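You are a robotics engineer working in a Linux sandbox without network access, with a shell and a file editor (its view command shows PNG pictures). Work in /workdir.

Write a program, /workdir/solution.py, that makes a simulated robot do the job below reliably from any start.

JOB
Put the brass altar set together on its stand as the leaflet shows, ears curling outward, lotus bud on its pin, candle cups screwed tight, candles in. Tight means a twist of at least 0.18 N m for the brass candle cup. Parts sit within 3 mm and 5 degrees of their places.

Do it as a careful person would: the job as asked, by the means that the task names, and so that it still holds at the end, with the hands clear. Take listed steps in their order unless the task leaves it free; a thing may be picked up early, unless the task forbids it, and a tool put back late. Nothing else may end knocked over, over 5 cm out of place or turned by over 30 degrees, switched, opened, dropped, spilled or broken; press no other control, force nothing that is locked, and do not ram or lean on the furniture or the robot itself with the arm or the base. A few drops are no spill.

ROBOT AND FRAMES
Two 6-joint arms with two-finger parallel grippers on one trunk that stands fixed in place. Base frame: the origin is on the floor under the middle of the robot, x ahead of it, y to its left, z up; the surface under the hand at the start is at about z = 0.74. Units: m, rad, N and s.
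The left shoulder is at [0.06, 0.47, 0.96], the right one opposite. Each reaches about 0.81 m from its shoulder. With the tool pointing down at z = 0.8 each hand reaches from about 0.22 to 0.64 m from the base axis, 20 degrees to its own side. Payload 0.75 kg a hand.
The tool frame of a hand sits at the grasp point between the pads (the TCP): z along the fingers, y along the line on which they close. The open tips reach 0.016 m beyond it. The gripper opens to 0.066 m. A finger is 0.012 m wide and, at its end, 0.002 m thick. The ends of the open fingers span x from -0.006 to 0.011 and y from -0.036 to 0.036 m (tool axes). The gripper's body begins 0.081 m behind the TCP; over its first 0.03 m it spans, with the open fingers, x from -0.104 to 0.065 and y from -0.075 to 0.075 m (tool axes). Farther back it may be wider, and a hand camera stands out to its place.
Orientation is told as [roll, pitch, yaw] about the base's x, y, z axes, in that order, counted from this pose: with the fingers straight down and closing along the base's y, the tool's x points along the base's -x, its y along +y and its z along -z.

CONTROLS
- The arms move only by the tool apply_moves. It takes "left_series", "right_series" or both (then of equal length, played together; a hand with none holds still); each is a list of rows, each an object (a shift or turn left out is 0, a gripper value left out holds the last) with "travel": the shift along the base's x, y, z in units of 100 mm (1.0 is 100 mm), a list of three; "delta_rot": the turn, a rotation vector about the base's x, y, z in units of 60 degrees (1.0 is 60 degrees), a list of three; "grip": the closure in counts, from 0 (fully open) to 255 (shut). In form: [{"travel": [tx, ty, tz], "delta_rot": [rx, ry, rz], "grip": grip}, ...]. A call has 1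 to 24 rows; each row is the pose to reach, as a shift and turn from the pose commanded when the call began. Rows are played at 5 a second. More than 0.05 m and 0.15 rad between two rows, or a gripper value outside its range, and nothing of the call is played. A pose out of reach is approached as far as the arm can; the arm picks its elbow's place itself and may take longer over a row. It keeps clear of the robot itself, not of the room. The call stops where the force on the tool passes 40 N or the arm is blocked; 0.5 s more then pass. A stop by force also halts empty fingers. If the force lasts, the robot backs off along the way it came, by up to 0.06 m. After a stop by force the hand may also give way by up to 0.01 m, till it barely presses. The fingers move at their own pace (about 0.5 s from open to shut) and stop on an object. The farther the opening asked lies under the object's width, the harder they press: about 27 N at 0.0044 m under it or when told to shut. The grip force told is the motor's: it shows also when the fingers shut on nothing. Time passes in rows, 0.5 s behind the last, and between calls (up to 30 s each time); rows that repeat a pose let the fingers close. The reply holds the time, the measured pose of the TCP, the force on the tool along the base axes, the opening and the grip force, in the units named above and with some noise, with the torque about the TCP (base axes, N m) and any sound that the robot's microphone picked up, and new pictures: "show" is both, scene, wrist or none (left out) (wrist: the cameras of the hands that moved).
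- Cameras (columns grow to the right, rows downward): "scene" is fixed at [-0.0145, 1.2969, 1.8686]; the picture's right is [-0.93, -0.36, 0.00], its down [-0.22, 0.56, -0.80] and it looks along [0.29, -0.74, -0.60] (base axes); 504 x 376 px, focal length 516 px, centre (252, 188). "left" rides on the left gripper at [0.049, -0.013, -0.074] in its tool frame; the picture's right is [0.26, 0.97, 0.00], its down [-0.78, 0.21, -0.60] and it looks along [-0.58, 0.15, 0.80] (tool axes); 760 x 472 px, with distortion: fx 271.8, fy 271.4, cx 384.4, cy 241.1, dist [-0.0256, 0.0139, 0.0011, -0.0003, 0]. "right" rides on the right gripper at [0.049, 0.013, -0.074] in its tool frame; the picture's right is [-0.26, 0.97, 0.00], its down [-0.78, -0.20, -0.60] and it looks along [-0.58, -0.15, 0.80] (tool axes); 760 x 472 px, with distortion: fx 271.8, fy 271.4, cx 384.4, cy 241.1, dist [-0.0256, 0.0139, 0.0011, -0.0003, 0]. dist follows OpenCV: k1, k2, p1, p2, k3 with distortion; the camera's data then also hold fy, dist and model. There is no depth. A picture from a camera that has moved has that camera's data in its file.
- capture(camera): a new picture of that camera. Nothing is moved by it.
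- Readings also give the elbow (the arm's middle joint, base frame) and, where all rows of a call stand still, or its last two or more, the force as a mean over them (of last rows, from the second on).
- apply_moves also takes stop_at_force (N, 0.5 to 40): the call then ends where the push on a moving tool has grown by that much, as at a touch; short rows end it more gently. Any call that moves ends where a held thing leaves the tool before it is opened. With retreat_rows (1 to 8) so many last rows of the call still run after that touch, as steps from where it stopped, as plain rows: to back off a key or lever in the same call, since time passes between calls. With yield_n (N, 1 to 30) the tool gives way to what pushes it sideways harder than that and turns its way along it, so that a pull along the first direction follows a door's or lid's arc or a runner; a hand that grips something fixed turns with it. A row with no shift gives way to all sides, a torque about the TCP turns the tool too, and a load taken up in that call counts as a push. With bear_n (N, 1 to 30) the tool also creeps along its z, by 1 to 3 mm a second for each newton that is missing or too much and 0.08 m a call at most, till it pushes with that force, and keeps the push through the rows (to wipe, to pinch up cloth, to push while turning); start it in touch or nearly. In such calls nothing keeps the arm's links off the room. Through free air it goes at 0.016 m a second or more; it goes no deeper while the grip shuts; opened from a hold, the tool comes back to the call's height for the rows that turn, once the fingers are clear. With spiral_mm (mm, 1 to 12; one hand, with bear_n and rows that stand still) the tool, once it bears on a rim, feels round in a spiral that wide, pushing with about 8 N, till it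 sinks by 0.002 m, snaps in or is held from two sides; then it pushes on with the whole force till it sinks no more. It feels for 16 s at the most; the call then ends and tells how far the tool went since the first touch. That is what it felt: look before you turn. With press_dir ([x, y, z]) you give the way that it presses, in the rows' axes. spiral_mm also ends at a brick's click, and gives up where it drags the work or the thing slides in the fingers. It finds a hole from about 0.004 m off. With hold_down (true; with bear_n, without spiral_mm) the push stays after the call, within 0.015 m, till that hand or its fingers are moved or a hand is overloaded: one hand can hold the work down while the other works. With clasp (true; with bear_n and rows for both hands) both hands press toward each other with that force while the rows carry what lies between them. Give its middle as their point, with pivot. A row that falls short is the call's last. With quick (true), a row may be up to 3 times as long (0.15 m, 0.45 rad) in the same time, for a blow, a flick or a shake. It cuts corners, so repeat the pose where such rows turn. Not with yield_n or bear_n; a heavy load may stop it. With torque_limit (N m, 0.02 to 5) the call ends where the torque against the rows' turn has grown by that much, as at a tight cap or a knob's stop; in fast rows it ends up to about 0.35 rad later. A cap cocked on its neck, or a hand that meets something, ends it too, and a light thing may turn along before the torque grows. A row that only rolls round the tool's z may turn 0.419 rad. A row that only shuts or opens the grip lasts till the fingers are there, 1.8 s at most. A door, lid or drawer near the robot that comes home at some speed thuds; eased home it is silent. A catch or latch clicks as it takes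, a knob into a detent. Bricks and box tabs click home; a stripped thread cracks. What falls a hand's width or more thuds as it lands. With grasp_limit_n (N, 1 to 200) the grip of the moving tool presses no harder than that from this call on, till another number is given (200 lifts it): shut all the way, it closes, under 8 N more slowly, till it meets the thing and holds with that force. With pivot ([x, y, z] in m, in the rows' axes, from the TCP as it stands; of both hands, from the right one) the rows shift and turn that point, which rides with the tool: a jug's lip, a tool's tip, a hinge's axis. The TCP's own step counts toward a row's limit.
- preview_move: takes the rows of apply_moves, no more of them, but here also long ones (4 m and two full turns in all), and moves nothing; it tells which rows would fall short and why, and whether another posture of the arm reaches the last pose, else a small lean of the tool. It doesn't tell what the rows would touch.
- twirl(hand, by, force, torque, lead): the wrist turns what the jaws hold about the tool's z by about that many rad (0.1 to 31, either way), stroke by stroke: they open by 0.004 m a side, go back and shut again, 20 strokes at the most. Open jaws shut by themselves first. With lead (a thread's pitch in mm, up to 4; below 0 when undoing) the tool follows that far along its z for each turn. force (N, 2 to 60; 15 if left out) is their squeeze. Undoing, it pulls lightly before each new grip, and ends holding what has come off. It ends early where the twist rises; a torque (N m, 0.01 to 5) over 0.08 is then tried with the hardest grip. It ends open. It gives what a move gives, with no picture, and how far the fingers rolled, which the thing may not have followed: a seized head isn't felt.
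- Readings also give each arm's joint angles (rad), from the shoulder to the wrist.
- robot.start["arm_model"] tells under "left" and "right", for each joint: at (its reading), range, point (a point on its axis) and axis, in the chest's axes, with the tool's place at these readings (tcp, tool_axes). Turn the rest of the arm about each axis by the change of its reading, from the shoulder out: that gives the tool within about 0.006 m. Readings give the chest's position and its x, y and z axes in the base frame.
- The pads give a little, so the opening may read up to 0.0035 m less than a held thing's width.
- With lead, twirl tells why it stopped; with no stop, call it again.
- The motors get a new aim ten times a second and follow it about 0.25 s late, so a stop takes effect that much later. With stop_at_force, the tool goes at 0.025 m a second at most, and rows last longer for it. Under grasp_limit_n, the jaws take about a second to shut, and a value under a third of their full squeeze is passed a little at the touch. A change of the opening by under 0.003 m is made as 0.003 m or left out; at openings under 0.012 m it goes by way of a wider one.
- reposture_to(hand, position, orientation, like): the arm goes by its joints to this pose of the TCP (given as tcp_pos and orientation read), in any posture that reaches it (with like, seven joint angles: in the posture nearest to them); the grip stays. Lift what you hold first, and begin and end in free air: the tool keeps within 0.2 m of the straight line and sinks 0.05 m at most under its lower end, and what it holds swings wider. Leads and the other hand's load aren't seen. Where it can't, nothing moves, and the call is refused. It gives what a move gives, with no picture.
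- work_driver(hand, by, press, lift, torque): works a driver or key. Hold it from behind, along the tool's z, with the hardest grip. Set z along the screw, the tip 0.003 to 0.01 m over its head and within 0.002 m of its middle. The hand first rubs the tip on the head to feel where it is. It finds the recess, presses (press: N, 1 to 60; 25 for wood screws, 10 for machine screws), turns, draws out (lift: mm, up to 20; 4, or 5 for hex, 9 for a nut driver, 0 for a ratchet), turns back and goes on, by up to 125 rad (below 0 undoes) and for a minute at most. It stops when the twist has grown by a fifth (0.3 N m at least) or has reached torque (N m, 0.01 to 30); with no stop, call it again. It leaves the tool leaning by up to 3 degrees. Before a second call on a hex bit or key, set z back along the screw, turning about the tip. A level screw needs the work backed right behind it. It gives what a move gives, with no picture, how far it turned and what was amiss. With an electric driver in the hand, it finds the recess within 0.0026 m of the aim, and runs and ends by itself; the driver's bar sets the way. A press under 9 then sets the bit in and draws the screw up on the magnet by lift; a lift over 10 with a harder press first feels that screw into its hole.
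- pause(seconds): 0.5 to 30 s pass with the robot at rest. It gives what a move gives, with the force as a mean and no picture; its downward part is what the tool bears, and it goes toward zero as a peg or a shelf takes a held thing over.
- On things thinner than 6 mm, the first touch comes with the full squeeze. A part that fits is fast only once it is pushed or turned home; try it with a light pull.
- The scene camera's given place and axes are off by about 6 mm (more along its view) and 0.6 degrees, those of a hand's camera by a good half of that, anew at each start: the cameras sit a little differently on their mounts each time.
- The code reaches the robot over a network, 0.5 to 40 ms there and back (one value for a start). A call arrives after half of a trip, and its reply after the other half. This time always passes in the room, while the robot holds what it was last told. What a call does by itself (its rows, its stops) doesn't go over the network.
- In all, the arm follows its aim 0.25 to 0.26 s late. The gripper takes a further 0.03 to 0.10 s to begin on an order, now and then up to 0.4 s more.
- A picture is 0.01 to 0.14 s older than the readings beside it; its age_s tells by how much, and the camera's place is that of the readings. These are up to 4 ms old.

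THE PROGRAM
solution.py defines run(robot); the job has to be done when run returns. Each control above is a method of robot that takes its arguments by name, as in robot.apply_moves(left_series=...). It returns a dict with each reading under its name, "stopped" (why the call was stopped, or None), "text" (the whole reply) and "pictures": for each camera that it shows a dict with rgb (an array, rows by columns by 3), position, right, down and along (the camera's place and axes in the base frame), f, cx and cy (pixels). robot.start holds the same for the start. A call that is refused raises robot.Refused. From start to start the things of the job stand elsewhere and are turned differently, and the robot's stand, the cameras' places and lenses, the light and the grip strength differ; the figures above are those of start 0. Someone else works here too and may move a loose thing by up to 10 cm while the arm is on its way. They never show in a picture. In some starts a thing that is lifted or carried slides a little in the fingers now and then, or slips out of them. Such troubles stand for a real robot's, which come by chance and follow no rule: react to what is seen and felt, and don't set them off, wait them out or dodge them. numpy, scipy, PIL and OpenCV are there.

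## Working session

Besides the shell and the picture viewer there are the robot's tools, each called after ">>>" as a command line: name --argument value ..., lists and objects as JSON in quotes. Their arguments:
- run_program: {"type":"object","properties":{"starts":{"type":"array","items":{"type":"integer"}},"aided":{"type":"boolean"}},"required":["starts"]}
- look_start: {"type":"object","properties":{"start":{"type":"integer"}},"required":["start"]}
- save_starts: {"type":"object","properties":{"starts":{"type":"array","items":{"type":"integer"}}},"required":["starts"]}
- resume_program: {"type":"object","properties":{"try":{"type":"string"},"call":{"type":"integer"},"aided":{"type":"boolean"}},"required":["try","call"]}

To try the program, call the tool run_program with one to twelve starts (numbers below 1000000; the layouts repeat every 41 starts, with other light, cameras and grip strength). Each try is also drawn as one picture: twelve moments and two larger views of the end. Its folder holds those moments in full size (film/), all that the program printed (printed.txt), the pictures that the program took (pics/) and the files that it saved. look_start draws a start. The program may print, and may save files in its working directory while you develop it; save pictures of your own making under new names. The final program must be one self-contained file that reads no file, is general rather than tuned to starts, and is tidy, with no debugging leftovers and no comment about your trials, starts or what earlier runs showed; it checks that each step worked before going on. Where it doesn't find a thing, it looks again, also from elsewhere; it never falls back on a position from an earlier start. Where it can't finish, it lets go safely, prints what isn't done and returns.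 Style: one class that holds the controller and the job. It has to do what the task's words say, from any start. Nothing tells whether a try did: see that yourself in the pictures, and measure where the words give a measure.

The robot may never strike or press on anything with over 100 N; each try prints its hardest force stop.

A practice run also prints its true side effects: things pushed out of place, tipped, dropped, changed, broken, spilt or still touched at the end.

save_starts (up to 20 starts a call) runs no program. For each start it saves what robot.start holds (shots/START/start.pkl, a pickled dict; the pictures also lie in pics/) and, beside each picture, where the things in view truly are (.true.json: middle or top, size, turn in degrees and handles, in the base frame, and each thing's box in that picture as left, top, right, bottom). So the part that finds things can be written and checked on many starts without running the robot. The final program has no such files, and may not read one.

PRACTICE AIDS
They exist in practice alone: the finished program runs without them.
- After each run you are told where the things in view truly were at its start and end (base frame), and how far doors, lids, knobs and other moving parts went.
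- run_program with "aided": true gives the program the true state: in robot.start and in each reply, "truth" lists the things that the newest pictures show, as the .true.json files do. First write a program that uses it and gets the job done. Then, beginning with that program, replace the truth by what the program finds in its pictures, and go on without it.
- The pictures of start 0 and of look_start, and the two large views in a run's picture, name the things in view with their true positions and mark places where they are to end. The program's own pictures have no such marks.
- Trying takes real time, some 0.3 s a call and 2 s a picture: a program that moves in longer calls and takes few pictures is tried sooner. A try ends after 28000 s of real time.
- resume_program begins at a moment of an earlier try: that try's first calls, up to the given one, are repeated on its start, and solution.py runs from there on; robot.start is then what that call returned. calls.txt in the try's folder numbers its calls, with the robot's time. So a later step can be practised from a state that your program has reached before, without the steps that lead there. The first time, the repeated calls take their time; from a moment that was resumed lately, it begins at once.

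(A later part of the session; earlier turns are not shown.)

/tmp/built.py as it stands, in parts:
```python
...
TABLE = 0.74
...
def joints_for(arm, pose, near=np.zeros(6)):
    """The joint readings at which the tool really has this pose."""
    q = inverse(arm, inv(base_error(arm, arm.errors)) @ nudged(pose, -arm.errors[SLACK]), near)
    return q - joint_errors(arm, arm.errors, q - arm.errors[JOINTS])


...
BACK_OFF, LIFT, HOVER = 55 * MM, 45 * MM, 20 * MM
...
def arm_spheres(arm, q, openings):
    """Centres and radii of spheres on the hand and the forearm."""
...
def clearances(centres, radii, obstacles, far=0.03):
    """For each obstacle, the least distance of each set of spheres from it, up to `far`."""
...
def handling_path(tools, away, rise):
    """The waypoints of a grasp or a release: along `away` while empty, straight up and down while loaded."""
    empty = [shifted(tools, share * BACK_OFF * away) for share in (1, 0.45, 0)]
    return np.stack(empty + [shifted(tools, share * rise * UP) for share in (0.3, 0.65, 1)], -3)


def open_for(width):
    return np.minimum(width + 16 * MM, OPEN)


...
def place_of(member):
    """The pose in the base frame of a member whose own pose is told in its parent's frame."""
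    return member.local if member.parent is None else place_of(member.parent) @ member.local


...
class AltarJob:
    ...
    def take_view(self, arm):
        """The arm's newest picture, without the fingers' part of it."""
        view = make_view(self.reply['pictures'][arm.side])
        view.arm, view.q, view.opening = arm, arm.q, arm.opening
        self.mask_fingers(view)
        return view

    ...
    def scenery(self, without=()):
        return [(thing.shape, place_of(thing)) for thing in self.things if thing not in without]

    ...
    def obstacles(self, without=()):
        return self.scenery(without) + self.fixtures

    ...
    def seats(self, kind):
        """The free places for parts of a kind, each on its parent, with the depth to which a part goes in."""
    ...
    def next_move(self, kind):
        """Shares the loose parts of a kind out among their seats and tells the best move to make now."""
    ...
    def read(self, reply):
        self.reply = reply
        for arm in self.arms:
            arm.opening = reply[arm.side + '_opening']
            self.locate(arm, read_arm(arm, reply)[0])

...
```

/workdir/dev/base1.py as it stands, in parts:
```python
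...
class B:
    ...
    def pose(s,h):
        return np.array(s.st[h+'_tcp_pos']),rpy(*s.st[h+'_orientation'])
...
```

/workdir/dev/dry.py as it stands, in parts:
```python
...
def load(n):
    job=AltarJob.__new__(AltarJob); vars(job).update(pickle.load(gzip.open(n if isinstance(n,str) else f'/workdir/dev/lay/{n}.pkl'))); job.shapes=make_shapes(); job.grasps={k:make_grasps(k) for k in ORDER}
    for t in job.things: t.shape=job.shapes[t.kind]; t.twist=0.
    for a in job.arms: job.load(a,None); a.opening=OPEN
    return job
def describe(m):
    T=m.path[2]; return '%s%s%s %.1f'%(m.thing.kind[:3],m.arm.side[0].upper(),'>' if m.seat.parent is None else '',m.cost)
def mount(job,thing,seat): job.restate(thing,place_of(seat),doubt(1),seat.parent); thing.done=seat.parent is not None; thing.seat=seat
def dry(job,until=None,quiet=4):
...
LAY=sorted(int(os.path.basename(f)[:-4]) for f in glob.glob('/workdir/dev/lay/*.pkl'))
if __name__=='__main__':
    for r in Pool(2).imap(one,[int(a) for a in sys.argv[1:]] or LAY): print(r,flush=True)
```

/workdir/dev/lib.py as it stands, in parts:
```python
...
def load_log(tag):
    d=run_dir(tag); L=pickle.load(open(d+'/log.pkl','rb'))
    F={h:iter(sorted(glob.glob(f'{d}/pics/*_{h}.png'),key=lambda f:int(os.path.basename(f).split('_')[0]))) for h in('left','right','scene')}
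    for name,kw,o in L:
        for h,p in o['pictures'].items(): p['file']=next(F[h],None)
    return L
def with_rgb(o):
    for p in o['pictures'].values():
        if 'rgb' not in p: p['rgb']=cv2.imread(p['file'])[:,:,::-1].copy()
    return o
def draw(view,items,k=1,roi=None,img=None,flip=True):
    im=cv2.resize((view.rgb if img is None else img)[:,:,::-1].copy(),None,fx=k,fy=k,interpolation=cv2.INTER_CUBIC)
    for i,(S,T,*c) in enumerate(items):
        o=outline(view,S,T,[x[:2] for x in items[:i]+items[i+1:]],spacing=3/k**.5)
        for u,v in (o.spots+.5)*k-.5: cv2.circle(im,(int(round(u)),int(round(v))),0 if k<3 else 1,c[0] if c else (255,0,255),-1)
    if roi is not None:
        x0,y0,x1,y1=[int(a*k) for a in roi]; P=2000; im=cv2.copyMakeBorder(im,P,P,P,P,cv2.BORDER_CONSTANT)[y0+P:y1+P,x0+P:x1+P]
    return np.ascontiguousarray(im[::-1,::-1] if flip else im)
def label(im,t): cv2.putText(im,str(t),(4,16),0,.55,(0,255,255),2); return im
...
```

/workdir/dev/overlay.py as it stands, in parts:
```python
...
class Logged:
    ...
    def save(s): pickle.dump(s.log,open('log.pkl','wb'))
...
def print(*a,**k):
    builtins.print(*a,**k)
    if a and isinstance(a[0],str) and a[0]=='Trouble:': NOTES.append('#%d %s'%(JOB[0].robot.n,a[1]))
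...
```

```bash
cd /workdir/dev && cat > why.py <<'EOF'
from dry import *
def why(job,arm,thing,pose,rise):
    g=job.grasps[thing.kind]; tools=pose@g.turns[:,None]@g.poses
    aways=[-tools[...,:3,2]]+[pose[:3,2]]*(thing.kind!='ear'); paths=np.concatenate([handling_path(tools,a,rise) for a in aways]); widths=np.tile(g.widths,len(paths))[:,None]
    paths=paths.reshape(-1,6,4,4); op=np.where(np.arange(6)<3,open_for(widths),widths)
    key=joints_for(arm,paths[:,3]); q=joints_for(arm,paths,key[:,None])
    bend=np.degrees(q[...,2]-arm.crank); pitch=np.degrees(abs(q[...,4])); margin=np.degrees(np.minimum(q-arm.limits[0],arm.limits[1]-q).min(-1))
    c,r=arm_spheres(arm,q,op); names=[t.kind for t in job.things if t is not thing]+['trunk','leaflet','leaflet']
    gaps=clearances(c,r,job.obstacles([thing]),.015); 
    w=Record(bend=bend.min(1),bmax=bend.max(1),pitch=pitch.min(1),margin=margin.min(1),gaps=gaps.min(-1),at=gaps.min(0).argmin(-1),names=names,low=(c[...,2]-r).min((1,2))-TABLE,tools=paths[:,2],q=q,ng=len(g.poses),jump=np.degrees(abs(np.diff(q[...,3::2],axis=-2)).max((1,2))))
    w.good=np.where(w.bend<1,-99,np.minimum.reduce([(w.bend-16)/3,(150-w.bmax)/3,(w.pitch-12)/3,(w.margin-1.2)/3,(55-w.jump)/5,w.gaps.min(0)*1e3-.5,w.low*1e3])); return w
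def line(w,i):
    T=w.tools[i]; return 'g%d t%.0f h%.0f bend %.0f-%.0f pitch %.0f marg %.0f jump %.0f gap %.1f %s@%d low %.1f'%(i%w.ng,np.degrees(np.arccos(-T[2,2])),np.degrees(np.arctan2(T[1,2],T[0,2])),w.bend[i],w.bmax[i],w.pitch[i],w.margin[i],w.jump[i],w.gaps[:,i].min()*1e3,w.names[w.gaps[:,i].argmin()],w.at[i],w.low[i]*1e3)
def report(w,n=3):
    print('      ok grasps',sorted(set((np.nonzero(w.good>0)[0]%w.ng).tolist())))
    if w.good.max()<=0 and w.good.max()>-99:
        for i in np.argsort(-w.good)[:n]: print('       ',line(w,i))
def explain(n,kind):
    job=load(n); dry(job,kind)
    while True:
        try: m=job.next_move(kind)
        except RuntimeError: break
        mount(job,m.thing,m.seat); print('  did',describe(m))
        if not job.seats(kind): return
    for t in job.things:
        if t.kind==kind and not t.done:
            P=place_of(t); print(n,kind,P[:3,3],'x',P[:3,0],'z',P[:3,2])
            for a in job.arms: print('   take',a.side); report(why(job,a,t,P,LIFT))
            for s in job.seats(kind):
                for a in job.arms: print('   leave',a.side,place_of(s)[:2,3]); report(why(job,a,t,place_of(s),s.depth+HOVER))
if __name__=='__main__':
    for n in sys.argv[2:]: explain(int(n),sys.argv[1])
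EOF
python3 why.py ear 1 3 6 9
```

```text
  did earR 2.2
1 ear [ 0.29 -0.16  0.75] x [ 0.21 -0.98  0.  ] z [-0.98 -0.21  0.  ]
   take left
      ok grasps []
        g42 t90 h-33 bend 38-52 pitch 62 marg -12 jump 3 gap -45.0 trunk@0 low -72.0
        g18 t90 h-33 bend 40-53 pitch 62 marg -11 jump 3 gap -45.0 trunk@0 low -72.0
        g44 t90 h-48 bend 55-70 pitch 56 marg -5 jump 3 gap -45.0 trunk@0 low -72.0
   take right
      ok grasps [0, 1, 24, 25]
   leave left [ 0.47 -0.09]
      ok grasps []
        g42 t45 h-91 bend 16-37 pitch 54 marg 5 jump 3 gap -2.7 ear@2 low 101.1
        g44 t60 h-91 bend 38-53 pitch 45 marg 10 jump 4 gap -20.0 ear@1 low 97.0
        g20 t60 h-91 bend 39-54 pitch 45 marg 10 jump 4 gap -28.0 pan@1 low 72.4
   leave right [ 0.47 -0.09]
      ok grasps [12, 15, 17, 19, 21, 36, 39, 41, 43]
  did earR> 2.2
  did earL 1.3
3 ear [ 0.31 -0.32  0.76] x [-0.02 -1.   -0.02] z [ 0.01 -0.02  1.  ]
   take left
      ok grasps []
   take right
      ok grasps [4, 5, 6, 7, 8, 9, 10, 11, 12, 13, 14, 16, 27, 29, 30, 31, 32, 33, 34, 35, 36, 38, 40]
   leave left [0.48 0.01]
      ok grasps [16, 17, 19, 21, 40, 41, 43, 45]
   leave right [0.48 0.01]
      ok grasps [15, 17, 19, 21, 39, 41, 43, 45]
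  did earL 2.1
6 ear [ 0.3  -0.37  0.76] x [-0.03 -1.   -0.01] z [ 0.01 -0.01  1.  ]
   take left
      ok grasps []
   take right
      ok grasps [4, 5, 6, 7, 8, 9, 10, 11, 12, 13, 14, 16, 27, 29, 30, 31, 32, 33, 34, 35, 36, 38, 40]
   leave left [ 0.48 -0.04]
      ok grasps [16, 21, 40]
   leave right [ 0.48 -0.04]
      ok grasps [15, 17, 19, 21, 39, 41, 43]
  did earR> 2.1
  did earL 1.2
9 ear [ 0.35 -0.38  0.76] x [-0.1  -1.   -0.02] z [-0.01 -0.02  1.  ]
   take left
      ok grasps []
   take right
      ok grasps [4, 5, 6, 7, 8, 9, 10, 11, 12, 13, 14, 16, 27, 29, 30, 31, 32, 33, 34, 35, 36, 37, 38, 40]
   leave left [ 0.48 -0.04]
      ok grasps [16, 21, 40]
   leave right [ 0.48 -0.04]
      ok grasps [15, 17, 19, 21, 39, 41, 43]
```

```bash
cd /workdir/dev && cat > t56.py <<'EOF'
from why import *
for n in map(int,sys.argv[1:]):
    job=load(n); dry(job,'ear'); a=job.arms[1]
    t=[t for t in job.things if t.kind=='ear' and t.parent is not None][0]; s=min(job.seats('ear'),key=lambda s:place_of(s)[1,3])
    w=why(job,a,t,place_of(t),LIFT); v=why(job,a,t,place_of(s),s.depth+HOVER); print(n,place_of(t)[:2,3],place_of(t)[:2,0],place_of(s)[:2,3])
    for i in(12,36,13,37,14,38,15,39,17,41): print('  ',line(w,i),' || ',line(v,i))
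EOF
python3 t56.py 3 6 2
```

```text
3 [ 0.31 -0.32] [-0.02 -1.  ] [0.48 0.01]
   g12 t1 h102 bend 120-122 pitch 32 marg 45 jump 0 gap 11.6 holder@2 low 31.5  ||  g12 t0 h33 bend -1--1 pitch 98 marg -0 jump 0 gap -2.2 cup@2 low 97.9
   g36 t1 h102 bend 120-122 pitch 32 marg 45 jump 0 gap 11.6 holder@2 low 31.6  ||  g36 t0 h33 bend -1--1 pitch 98 marg -0 jump 0 gap 9.2 cup@4 low 98.4
   g13 t28 h56 bend 138-142 pitch 16 marg 25 jump 22 gap 4.9 holder@2 low 24.9  ||  g13 t27 h55 bend 49-58 pitch 44 marg 25 jump 0 gap -9.5 cup@2 low 97.1
   g37 t28 h56 bend 139-143 pitch 17 marg 24 jump 23 gap -5.1 trunk@2 low 25.1  ||  g37 t27 h55 bend 50-59 pitch 43 marg 25 jump 0 gap -6.0 cup@2 low 97.3
   g14 t14 h-93 bend 111-115 pitch 44 marg 51 jump 1 gap 10.7 holder@2 low 30.7  ||  g14 t15 h-91 bend -1--1 pitch 108 marg -1 jump 0 gap -5.6 pan@2 low 92.2
   g38 t14 h-93 bend 112-116 pitch 44 marg 35 jump 1 gap 10.5 holder@2 low 30.5  ||  g38 t15 h-91 bend -1--1 pitch 109 marg -1 jump 0 gap -6.1 pan@2 low 92.2
   g15 t38 h35 bend 148-154 pitch 15 marg 13 jump 9 gap -14.1 trunk@0 low 24.1  ||  g15 t37 h33 bend 61-71 pitch 30 marg 29 jump 1 gap 3.9 pot@2 low 96.3
   g39 t38 h35 bend 148-155 pitch 15 marg 12 jump 8 gap -28.0 trunk@2 low 24.5  ||  g39 t37 h33 bend 62-72 pitch 29 marg 29 jump 1 gap 4.1 cup@2 low 96.7
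   g17 t50 h21 bend 153-161 pitch 41 marg 6 jump 7 gap -45.0 trunk@0 low 23.7  ||  g17 t49 h21 bend 68-78 pitch 30 marg 28 jump 3 gap 3.6 pot@2 low 95.9
   g41 t50 h21 bend 153-161 pitch 42 marg 5 jump 7 gap -45.0 trunk@0 low 24.3  ||  g41 t49 h21 bend 68-78 pitch 30 marg 28 jump 3 gap 4.2 pot@2 low 96.5
6 [ 0.3  -0.37] [-0.03 -1.  ] [ 0.48 -0.04]
   g12 t1 h119 bend 126-129 pitch 30 marg 38 jump 0 gap 11.6 holder@2 low 31.6  ||  g12 t0 h-6 bend -0--0 pitch 98 marg 0 jump 0 gap 7.6 pot@2 low 103.8
   g36 t1 h119 bend 126-129 pitch 29 marg 38 jump 0 gap 11.6 holder@2 low 31.6  ||  g36 t0 h-6 bend -0-10 pitch 93 marg 3 jump 0 gap 6.4 pot@2 low 103.8
   g13 t28 h55 bend 143-146 pitch 20 marg 21 jump 19 gap 5.1 holder@2 low 25.1  ||  g13 t27 h55 bend 64-71 pitch 38 marg 32 jump 0 gap -9.5 cup@2 low 97.2
   g37 t28 h55 bend 144-146 pitch 20 marg 20 jump 19 gap -8.9 trunk@2 low 25.3  ||  g37 t27 h55 bend 65-71 pitch 37 marg 33 jump 0 gap -6.0 cup@2 low 97.4
   g14 t14 h-94 bend 120-123 pitch 40 marg 44 jump 2 gap 10.7 holder@2 low 30.7  ||  g14 t15 h-90 bend -0--0 pitch 108 marg -1 jump 0 gap 13.1 cup@2 low 97.2
   g38 t14 h-94 bend 120-124 pitch 40 marg 36 jump 2 gap 10.4 holder@2 low 30.4  ||  g38 t15 h-90 bend -0--0 pitch 108 marg -1 jump 0 gap 15.0 stand@0 low 97.3
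   g15 t37 h33 bend 153-159 pitch 18 marg 8 jump 26 gap -37.8 trunk@0 low 24.3  ||  g15 t37 h34 bend 75-83 pitch 23 marg 36 jump 1 gap 3.9 pot@2 low 96.4
   g39 t37 h33 bend 154-160 pitch 19 marg 7 jump 25 gap -41.2 trunk@0 low 24.7  ||  g39 t37 h34 bend 75-84 pitch 22 marg 36 jump 1 gap 4.1 cup@2 low 96.8
   g17 t49 h20 bend 159-169 pitch 44 marg -2 jump 3 gap -45.0 trunk@0 low 23.9  ||  g17 t49 h21 bend 81-91 pitch 24 marg 35 jump 4 gap 3.6 pot@2 low 96.0
   g41 t49 h20 bend 160-169 pitch 45 marg -3 jump 3 gap -45.0 trunk@0 low 24.5  ||  g41 t49 h21 bend 82-91 pitch 25 marg 35 jump 4 gap 4.2 pot@2 low 96.6
2 [ 0.23 -0.4 ] [-0.14 -0.99] [ 0.42 -0.04]
   g12 t1 h132 bend 142-145 pitch 21 marg 22 jump 0 gap -3.4 trunk@2 low 31.5  ||  g12 t0 h56 bend 33-40 pitch 76 marg 21 jump 0 gap 7.3 pot@2 low 103.8
   g36 t1 h132 bend 142-145 pitch 21 marg 22 jump 0 gap -4.4 trunk@2 low 31.5  ||  g36 t0 h56 bend 35-42 pitch 75 marg 22 jump 0 gap 6.4 pot@2 low 103.8
   g13 t27 h50 bend 158-161 pitch 25 marg 6 jump 35 gap -44.6 trunk@1 low 25.2  ||  g13 t27 h55 bend 76-82 pitch 29 marg 39 jump 0 gap -9.5 cup@2 low 97.1
   g37 t27 h50 bend 159-162 pitch 25 marg 5 jump 37 gap -45.0 trunk@0 low 25.4  ||  g37 t27 h55 bend 77-83 pitch 28 marg 39 jump 0 gap -6.0 cup@2 low 97.3
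   g14 t14 h-101 bend 134-139 pitch 33 marg 28 jump 3 gap -1.2 trunk@2 low 30.5  ||  g14 t15 h-91 bend -0--0 pitch 107 marg -0 jump 0 gap 9.3 pot@2 low 102.1
   g38 t14 h-101 bend 135-139 pitch 33 marg 26 jump 3 gap -2.1 trunk@2 low 30.3  ||  g38 t15 h-91 bend -0--0 pitch 107 marg -0 jump 0 gap 7.2 pot@2 low 102.3
   g15 t37 h27 bend 168-173 pitch 14 marg -6 jump 83 gap -45.0 trunk@0 low 24.3  ||  g15 t37 h33 bend 85-92 pitch 18 marg 41 jump 2 gap 3.9 pot@2 low 96.3
   g39 t37 h27 bend 169-173 pitch 13 marg -7 jump 284 gap -45.0 trunk@0 low 24.7  ||  g39 t37 h33 bend 85-93 pitch 18 marg 41 jump 2 gap 4.1 cup@2 low 96.7
   g17 t49 h14 bend 170-174 pitch 44 marg -7 jump 62 gap -45.0 trunk@0 low 23.9  ||  g17 t49 h20 bend 90-98 pitch 26 marg 35 jump 3 gap 3.6 pot@2 low 95.9
   g41 t49 h14 bend 169-174 pitch 43 marg -7 jump 59 gap -45.0 trunk@0 low 24.5  ||  g41 t49 h20 bend 90-98 pitch 26 marg 39 jump 3 gap 4.2 pot@2 low 96.5
```

```bash
cd /workdir/dev && export OMP_NUM_THREADS=1; (python3 why.py vase 8 22; python3 why.py pan 6) > /tmp/w1.txt & (python3 why.py neck 15 22; python3 why.py bud 10) > /tmp/w2.txt; wait; cat /tmp/w1.txt /tmp/w2.txt | grep -v "^   leave" | awk '!/ok grasps \[[0-9]/' ; python3 - <<'EOF'
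from dry import *
for n in LAY:
    job=load(n); E=[place_of(t) for t in job.things if t.kind=='ear']
    print(n,*['lying y_up %.0f'%P[2,1] if P[2,2]<.5 else 'stand r %.3f yaw %.0f'%(norm(P[:2,3]-job.arms[1].shoulder[:2]),np.degrees(np.arctan2(P[1,0],P[0,0]))) for P in E],end=' | ')
EOF
```

```text
  did vasL 0.3
8 vase [ 0.7  -0.09  0.74] x [1. 0. 0.] z [-0.  0.  1.]
   take left
      ok grasps []
   take right
      ok grasps []
        g7 t58 h45 bend 32-56 pitch 18 marg -1 jump 17 gap 4.2 bell@2 low 17.0
        g7 t58 h45 bend 32-35 pitch 19 marg -1 jump 6 gap 4.2 bell@2 low 17.0
        g6 t51 h45 bend 22-25 pitch 28 marg -4 jump 2 gap 8.7 stand@2 low 16.5
  did vasL 0.5
22 vase [ 0.69 -0.09  0.74] x [1. 0. 0.] z [-0.  0.  1.]
   take left
      ok grasps []
   take right
      ok grasps []
        g5 t44 h15 bend 16-18 pitch 34 marg -5 jump 2 gap 7.1 stand@2 low 15.9
        g5 t44 h15 bend 16-44 pitch 25 marg -5 jump 6 gap -1.5 stand@0 low 15.9
        g6 t51 h15 bend 30-32 pitch 21 marg 0 jump 3 gap -1.8 stand@2 low 16.5
      ok grasps []
  did panL 0.2
6 pan [ 0.66 -0.23  0.74] x [ 1. -0. -0.] z [ 0. -0.  1.]
   take left
      ok grasps []
   take right
      ok grasps []
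        g7 t58 h75 bend 41-44 pitch 56 marg 2 jump 3 gap -1.3 leaflet@0 low 5.5
        g6 t51 h75 bend 39-42 pitch 54 marg 3 jump 3 gap -1.3 leaflet@0 low 5.0
        g7 t58 h75 bend 41-51 pitch 56 marg 2 jump 2 gap -1.3 leaflet@2 low 5.5
  did necL 1.2
15 neck [0.58 0.01 0.74] x [ 1. -0.  0.] z [-0. -0.  1.]
   take left
      ok grasps []
        g4 t37 h-15 bend 28-46 pitch 41 marg 1 jump 3 gap 2.1 stand@2 low 3.4
        g4 t37 h-15 bend 28-29 pitch 44 marg 1 jump 2 gap 2.1 stand@2 low 3.4
        g4 t37 h-23 bend 33-34 pitch 38 marg 4 jump 2 gap 0.2 stand@2 low 3.4
   take right
      ok grasps []
        g4 t37 h67 bend 9-12 pitch 50 marg -8 jump 1 gap -5.9 pan@2 low 3.4
        g4 t37 h67 bend 9-37 pitch 42 marg -8 jump 5 gap -8.8 pan@1 low 3.4
        g5 t44 h75 bend 17-20 pitch 46 marg -6 jump 2 gap -9.1 pan@1 low 3.8
  did necL 1.4
22 neck [ 0.68 -0.19  0.74] x [ 1.  0. -0.] z [0. 0. 1.]
   take left
      ok grasps []
   take right
      ok grasps []
        g5 t44 h68 bend 30-32 pitch 46 marg 1 jump 2 gap -1.5 stand@2 low 3.8
        g5 t44 h68 bend 30-45 pitch 45 marg 1 jump 3 gap -1.5 stand@2 low 3.8
        g5 t44 h75 bend 15-33 pitch 55 marg -7 jump 4 gap -0.7 stand@2 low 3.8
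      ok grasps []
10 bud [ 0.69 -0.18  0.74] x [ 1. -0. -0.] z [0. 0. 1.]
   take left
      ok grasps []
   take right
      ok grasps []
        g6 t51 h67 bend 26-29 pitch 51 marg -3 jump 2 gap -2.5 stand@2 low 7.5
        g6 t51 h67 bend 26-43 pitch 50 marg -3 jump 5 gap -2.5 stand@2 low 7.5
        g5 t44 h67 bend 17-37 pitch 53 marg -5 jump 5 gap -3.3 pan@4 low 6.8
0 stand r 0.331 yaw -96 lying y_up 1 | 1 stand r 0.203 yaw -86 lying y_up 1 | 2 stand r 0.181 yaw -98 lying y_up 1 | 3 stand r 0.294 yaw -91 lying y_up 1 | 4 stand r 0.438 yaw -70 lying y_up 1 | 5 stand r 0.248 yaw -90 lying y_up 1 | 6 stand r 0.260 yaw -92 lying y_up 1 | 7 stand r 0.280 yaw -102 lying y_up 1 | 8 stand r 0.389 yaw -89 lying y_up 1 | 9 stand r 0.301 yaw -95 lying y_up 1 | 10 stand r 0.356 yaw -90 lying y_up 1 | 11 stand r 0.256 yaw -88 lying y_up 1 | 12 stand r 0.332 yaw -108 lying y_up 1 | 13 stand r 0.315 yaw -87 lying y_up 1 | 14 stand r 0.324 yaw -66 lying y_up 1 | 15 stand r 0.298 yaw -90 lying y_up 1 | 22 stand r 0.333 yaw -94 lying y_up 1 | 36 stand r 0.382 yaw -81 lying y_up 1 | 
```

```bash
cd /workdir/dev && cat > t57.py <<'EOF'
from dry import *
ims=[]
for n,idx in((6,(12,5)),(9,(12,5)),(15,(12,4))):
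    job=load(n); L=load_log('032_start%d'%n); P=[(a,o) for _,_,o in L for a in job.arms if a.side in o['pictures']]
    for i in idx:
        a,o=P[i]; job.read(with_rgb(o)); v=job.take_view(a); ims.append(label(draw(v,[job.fixtures[-1]]+job.scenery(),1)[:,:],'%d %d'%(n,i)))
    print(n,job.fixtures[-1][1][:2,3],job.stand.local[:2,3])
save([cv2.resize(i,None,fx=.85,fy=.85,interpolation=cv2.INTER_AREA) for i in ims],3)
EOF
python3 t57.py
```

```text
6 [0.64 0.01] [0.48 0.01]
9 [0.7  0.01] [0.48 0.01]
15 [0.66 0.06] [0.48 0.06]
```

View /workdir/dev/v/a.png

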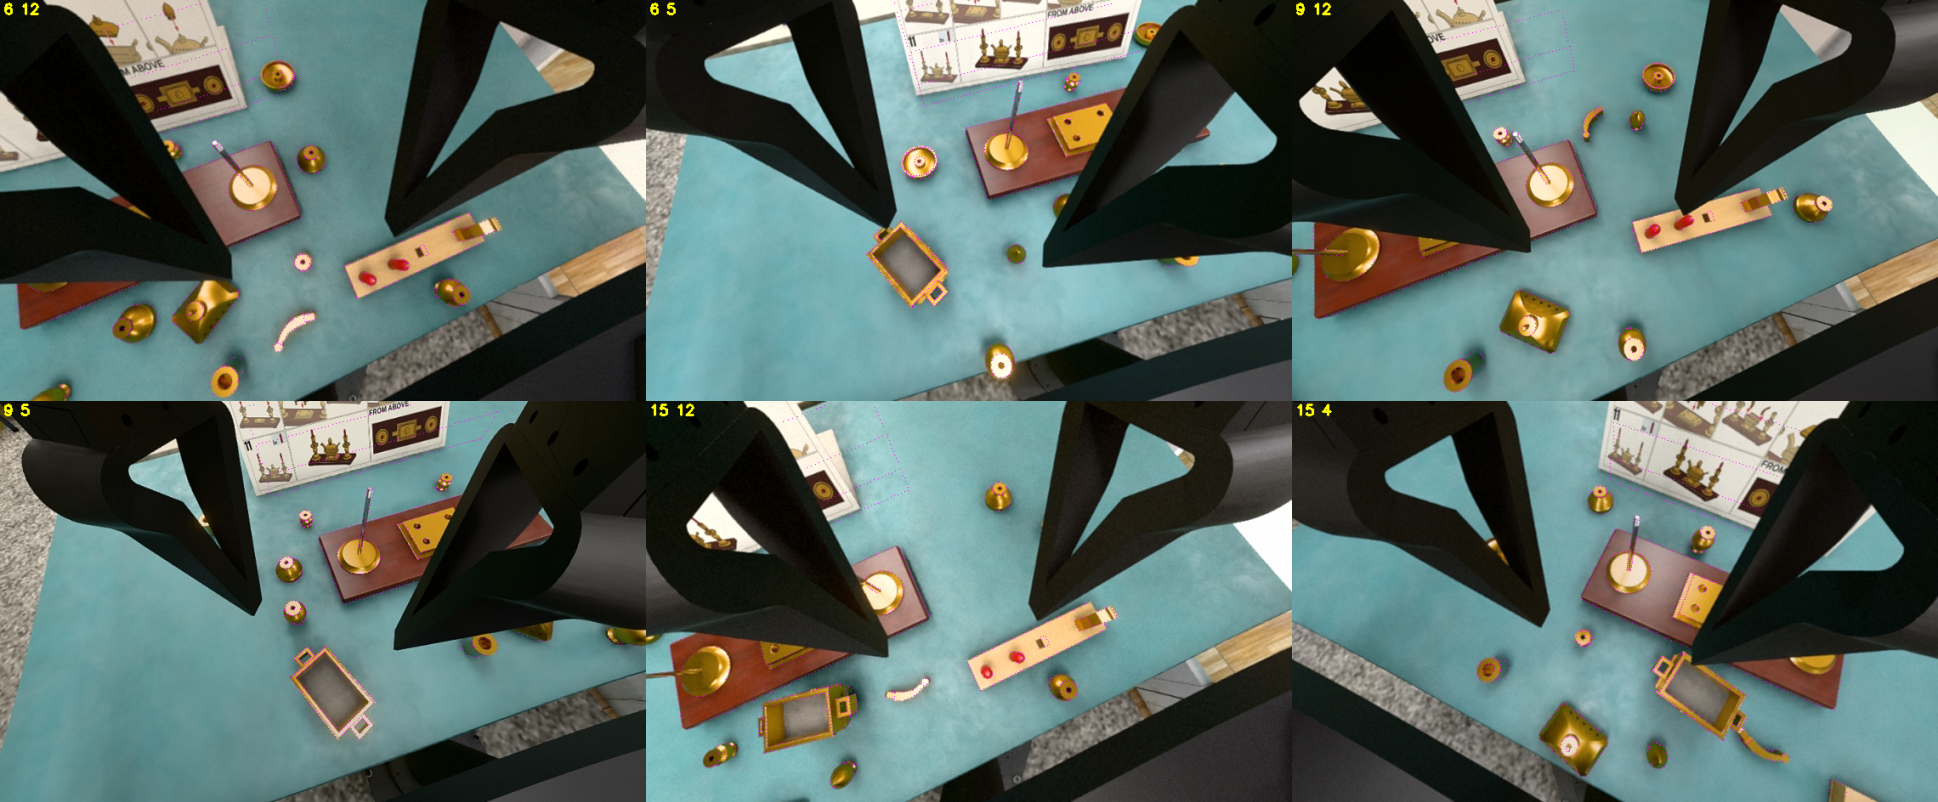

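```bash
cd /workdir/dev && cat > t58.py <<'EOF'
from dry import *
def views_of(n):
    job=load(n); L=load_log(glob.glob('/workdir/runs/0[13]2_start%d'%n)[0].split('/')[-1]); V=[]
    for _,_,o in L:
        for a in job.arms:
            if a.side in o['pictures']: job.read(with_rgb(o)); V.append(job.take_view(a))
    return job,V
def back(v,u,w,z=TABLE):
    p=cv2.undistortPoints(np.array([[[u,w]]],float),np.array([[v.focal[0],0,v.centre[0]],[0,v.focal[1],v.centre[1]],[0,0,1]]),v.lens)[0,0]; d=v.pose[:3,:3]@np.r_[p,1]; return v.pose[:3,3]+d*(z-v.pose[2,3])/d[2]
if __name__=='__main__':
    job,V=views_of(6); a,b=back(V[5],447,364),back(V[5],199,406); print(a*1e3,b*1e3,norm(a-b))
    ims=[label(cv2.resize(v.rgb[::-1,::-1,::-1].copy(),None,fx=.6,fy=.6,interpolation=cv2.INTER_AREA),i) for i,v in enumerate(V) if i in(0,1,4,6,7,8,9,10,13,15,16,17)]; save(ims,4)
EOF
python3 t58.py
```

```text
[675.97 266.31 740.  ] [ 632.76 -159.48  740.  ] 0.4279789775778216
```

```bash
cd /workdir; wc -l src/*.py; cat build.sh; cat src/a_head.py
```

```text
  171 src/a_head.py
  135 src/b_shapes.py
  286 src/c_vision.py
  127 src/d_grasps.py
  146 src/e_estimate.py
  128 src/f_find.py
  165 src/g_plan.py
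  103 src/h_motion.py
  193 src/i_work.py
   46 src/j_job.py
 1500 total
#!/bin/bash
cd /workdir
if [ -z "$1" ]; then cat src/[a-z]_*.py > solution.py; else cat src/[a-z]_*.py dev/overlay.py dev/$1.py > solution.py; fi
python3 -m pyflakes solution.py 2>/dev/null | head; python3 -c "import ast;ast.parse(open('/workdir/solution.py').read())"; wc -l solution.py
"""Puts the brass altar set together on its stand with two soft arms and their hand cameras."""
import itertools
from types import SimpleNamespace as Record

import cv2
import numpy as np
from numpy.linalg import inv, norm
from scipy.linalg import block_diag
from scipy.optimize import linear_sum_assignment
from scipy.spatial import ConvexHull
from scipy.spatial.transform import Rotation

MM = 0.001
DEG = np.pi / 180
TABLE = 0.74
UP = np.array([0.0, 0.0, 1.0])


# ---------------------------------------------------------------- rigid frames

def frame(place=(0, 0, 0), axes=np.eye(3)):
    """Homogeneous frames from places and axes; both may be stacks."""
    place, axes = np.asarray(place, float), np.asarray(axes, float)
    pose = np.zeros(np.broadcast_shapes(place.shape[:-1], axes.shape[:-2]) + (4, 4))
    pose[..., :3, :3], pose[..., :3, 3], pose[..., 3, 3] = axes, place, 1
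    return pose


def turn(vector):
    return Rotation.from_rotvec(np.reshape(vector, (-1, 3))).as_matrix().reshape(np.shape(vector) + (3,))


def euler(order, *angles):
    """Axes after turns about the named axes, each taken along by the turns before it."""
    axes = np.eye(3)
    for name, angle in zip(order, angles):
        cross, angle = np.cross(np.eye(3), np.eye(3)['XYZ'.index(name)]), np.asarray(angle)[..., None, None]
        axes = axes @ (np.eye(3) + np.sin(angle) * cross + (1 - np.cos(angle)) * (cross @ cross))
    return axes


def upright(x, y, z, yaw=0.0):
    return frame(np.stack(np.broadcast_arrays(x, y, z), -1), euler('Z', yaw))


def pointing(tilt, heading, roll=0.0):
    """Tool axes with the fingers tilted from straight down toward a heading."""
    return euler('ZYZ', heading, np.pi - tilt, roll)


def carry(pose, points):
    return np.asarray(points) @ pose[..., :3, :3].swapaxes(-1, -2) + pose[..., None, :3, 3]


def shifted(pose, shift):
    return frame(pose[..., :3, 3] + shift, pose[..., :3, :3])


def nudged(pose, step):
    """The pose after a shift and a turn about its own origin, both in the outer axes."""
    return frame(pose[..., :3, 3] + step[..., :3], turn(step[..., 3:]) @ pose[..., :3, :3])


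def gap(goal, pose):
    """The step that nudges pose onto goal."""
    rotation = Rotation.from_matrix(goal[..., :3, :3] @ pose[..., :3, :3].swapaxes(-1, -2))
    return np.concatenate([goal[..., :3, 3] - pose[..., :3, 3], rotation.as_rotvec()], -1)


def wrap(angle):
    return (angle + np.pi) % (2 * np.pi) - np.pi


# ---------------------------------------------------------------- arm kinematics

def make_arm(side, start):
    """Link lengths, joint senses and ranges of one arm, taken from the robot's own description."""
    model = start['arm_model'][side]
    index = [i for i, axis in enumerate(model['axis']) if norm(axis) > 0.5]
    points, axes = np.array(model['point'])[index], np.array(model['axis'])[index]
    upper, fore, hand = points[2] - points[1], points[4] - points[2], model['tcp'] - points[4]
    sense = np.sign([axes[0, 2], 1, 1, axes[3] @ fore, 1, axes[5] @ hand])
    outward = np.cross(axes[1], UP)
    return Record(
        side=side, index=index, sense=sense, shoulder=points[1] + start['chest position'],
        upper=norm(upper), fore=norm(fore), hand=norm(hand),
        crank=np.arctan2(upper @ outward, upper[2]) - model['at'][index[1]],
        limits=np.sort(np.array(model['range'])[index] * sense[:, None]).T)


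def forward(arm, q):
    """Tool poses for joint angles: waist, shoulder, elbow, forearm roll, wrist pitch, wrist roll."""
    waist, shoulder, elbow, *wrist = np.moveaxis(q, -1, 0)
    fore = euler('ZY', waist, shoulder + elbow)
    axes = fore @ euler('ZYZ', *wrist)
    upper = euler('ZY', waist, shoulder + arm.crank)
    return frame(arm.shoulder + arm.upper * upper[..., 2] + arm.fore * fore[..., 2] + arm.hand * axes[..., 2], axes)


def inverse(arm, pose, near=np.zeros(6)):
    """Joint angles for tool poses, the wrist on the branch nearer to `near`; the elbow is straight out of reach."""
    x, y, z = np.moveaxis(pose[..., :3, 3] - arm.hand * pose[..., :3, 2] - arm.shoulder, -1, 0)
    span = np.sqrt(x * x + y * y + z * z)
    bend = np.arccos(np.clip((span ** 2 - arm.upper ** 2 - arm.fore ** 2) / (2 * arm.upper * arm.fore), -1, 1))
    lean = np.arccos(z / span) - np.arctan2(arm.fore * np.sin(bend), arm.upper + arm.fore * np.cos(bend))
    waist = np.arctan2(y, x)
    m = euler('ZY', waist, lean + bend).swapaxes(-1, -2) @ pose[..., :3, :3]
    roll = np.arctan2(m[..., 1, 2], m[..., 0, 2])
    twist = wrap(np.arctan2(m[..., 1, 0] - m[..., 0, 1], m[..., 0, 0] + m[..., 1, 1]) - roll)
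    flip = abs(wrap(roll - near[..., 3])) > np.pi / 2
    pitch = np.arccos(np.clip(m[..., 2, 2], -1, 1)) * (1 - 2 * flip)
    return np.stack([waist, lean - arm.crank, bend + arm.crank,
                     wrap(roll + np.pi * flip), pitch, wrap(twist + np.pi * flip)], -1)


def gravity_torques(arm, q, load=0.0):
    """The torques on the joints from the weight of the arm and of a load at the TCP."""
    upper, fore = euler('ZY', q[..., 0], q[..., 1] + arm.crank), euler('ZY', q[..., 0], q[..., 1] + q[..., 2])
    wrist = fore @ euler('ZY', q[..., 3], q[..., 4])
    hand = wrist @ euler('Z', q[..., 5]) @ (HAND_MOMENT + load * arm.hand * UP)
    lower = hand + (FORE_MOMENT + load * arm.fore) * fore[..., 2]
    whole = lower + (UPPER_MOMENT + load * arm.upper) * upper[..., 2]
    pairs = zip((whole, whole, lower, hand, hand, hand),
                (UP, fore[..., 1], fore[..., 1], fore[..., 2], wrist[..., 1], wrist[..., 2]))
    return np.stack([moment[..., 0] * axis[..., 1] - moment[..., 1] * axis[..., 0] for moment, axis in pairs], -1)


UPPER_MOMENT, FORE_MOMENT, HAND_MOMENT = 6.6, 4.5, np.array([-0.07, 0.0, 0.7])
SOFTNESS = np.array([0.1, 0.135, 0.1, 0.6, 0.45, 0.6]) * DEG  # per N m
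FRICTION = np.array([0.07, 0.18, 0.18, 0.15, 0.17, 0.2]) * DEG  # of the unloaded joints
LAG_DOUBT = np.array([[0.1, 0.25, 0.2, 0.2, 0.2, 0.2], [0.06, 0.18, 0.15, 0.1, 0.1, 0.1]]).T * DEG
JOINTS, BASE, PLAY, SLACK = slice(0, 6), slice(6, 12), slice(12, 15), slice(15, 21)
ARM_DOUBT = np.r_[np.array([1.5, 1, 1, 3, 3, 3.5]) * DEG, np.array([5, 5, 2]) * MM, [0.4 * DEG] * 3,
                  [0.6 * DEG] * 3, [0.8 * MM] * 3, [0.25 * DEG] * 3]


def joint_lags(arm, q):
    """Each joint's sag under the weight that it bears, and its friction, which grows with that weight."""
    sag = -SOFTNESS * gravity_torques(arm, q, WEIGHTS[arm.held.kind] if arm.held else 0.0)
    return sag + arm.lags[:, 0], FRICTION + 0.55 * abs(sag) + arm.lags[:, 1]


def joint_errors(arm, errors, q):
    """The joints' offsets, with the play of the wrist taken up by the hand's weight."""
    return errors[JOINTS] + np.r_[0, 0, 0, errors[PLAY]] * np.tanh(gravity_torques(arm, q) / 0.03)


def base_error(arm, errors):
    return nudged(frame(arm.shoulder), errors[BASE]) @ frame(-arm.shoulder)


def true_pose(arm, q, errors=None):
    """Where the tool really is at joint readings q."""
    errors = arm.errors if errors is None else errors
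    return nudged(base_error(arm, errors) @ forward(arm, q + joint_errors(arm, errors, q)), errors[SLACK])


def joints_for(arm, pose, near=np.zeros(6)):
    """The joint readings at which the tool really has this pose."""
    q = inverse(arm, inv(base_error(arm, arm.errors)) @ nudged(pose, -arm.errors[SLACK]), near)
    return q - joint_errors(arm, arm.errors, q - arm.errors[JOINTS])


def read_arm(arm, reply):
    """Joint readings, refined by the finer reading of the tool's pose, and that pose."""
    q = np.array(reply[arm.side + '_joint angles'])[arm.index] * arm.sense
    pose = frame(reply[arm.side + '_tcp_pos'], euler('ZYX', *reply[arm.side + '_orientation'][::-1]) @ pointing(0, 0))
    weight = np.array([1, 1, 1, 0.1, 0.1, 0.1]) * 10
    here = forward(arm, q)
    slope = gap(forward(arm, q + 1e-5 * np.eye(6)), here).T / 1e-5 * weight[:, None]
    return q + np.linalg.solve(slope.T @ slope + np.eye(6), slope.T @ (gap(pose, here) * weight)), pose
```

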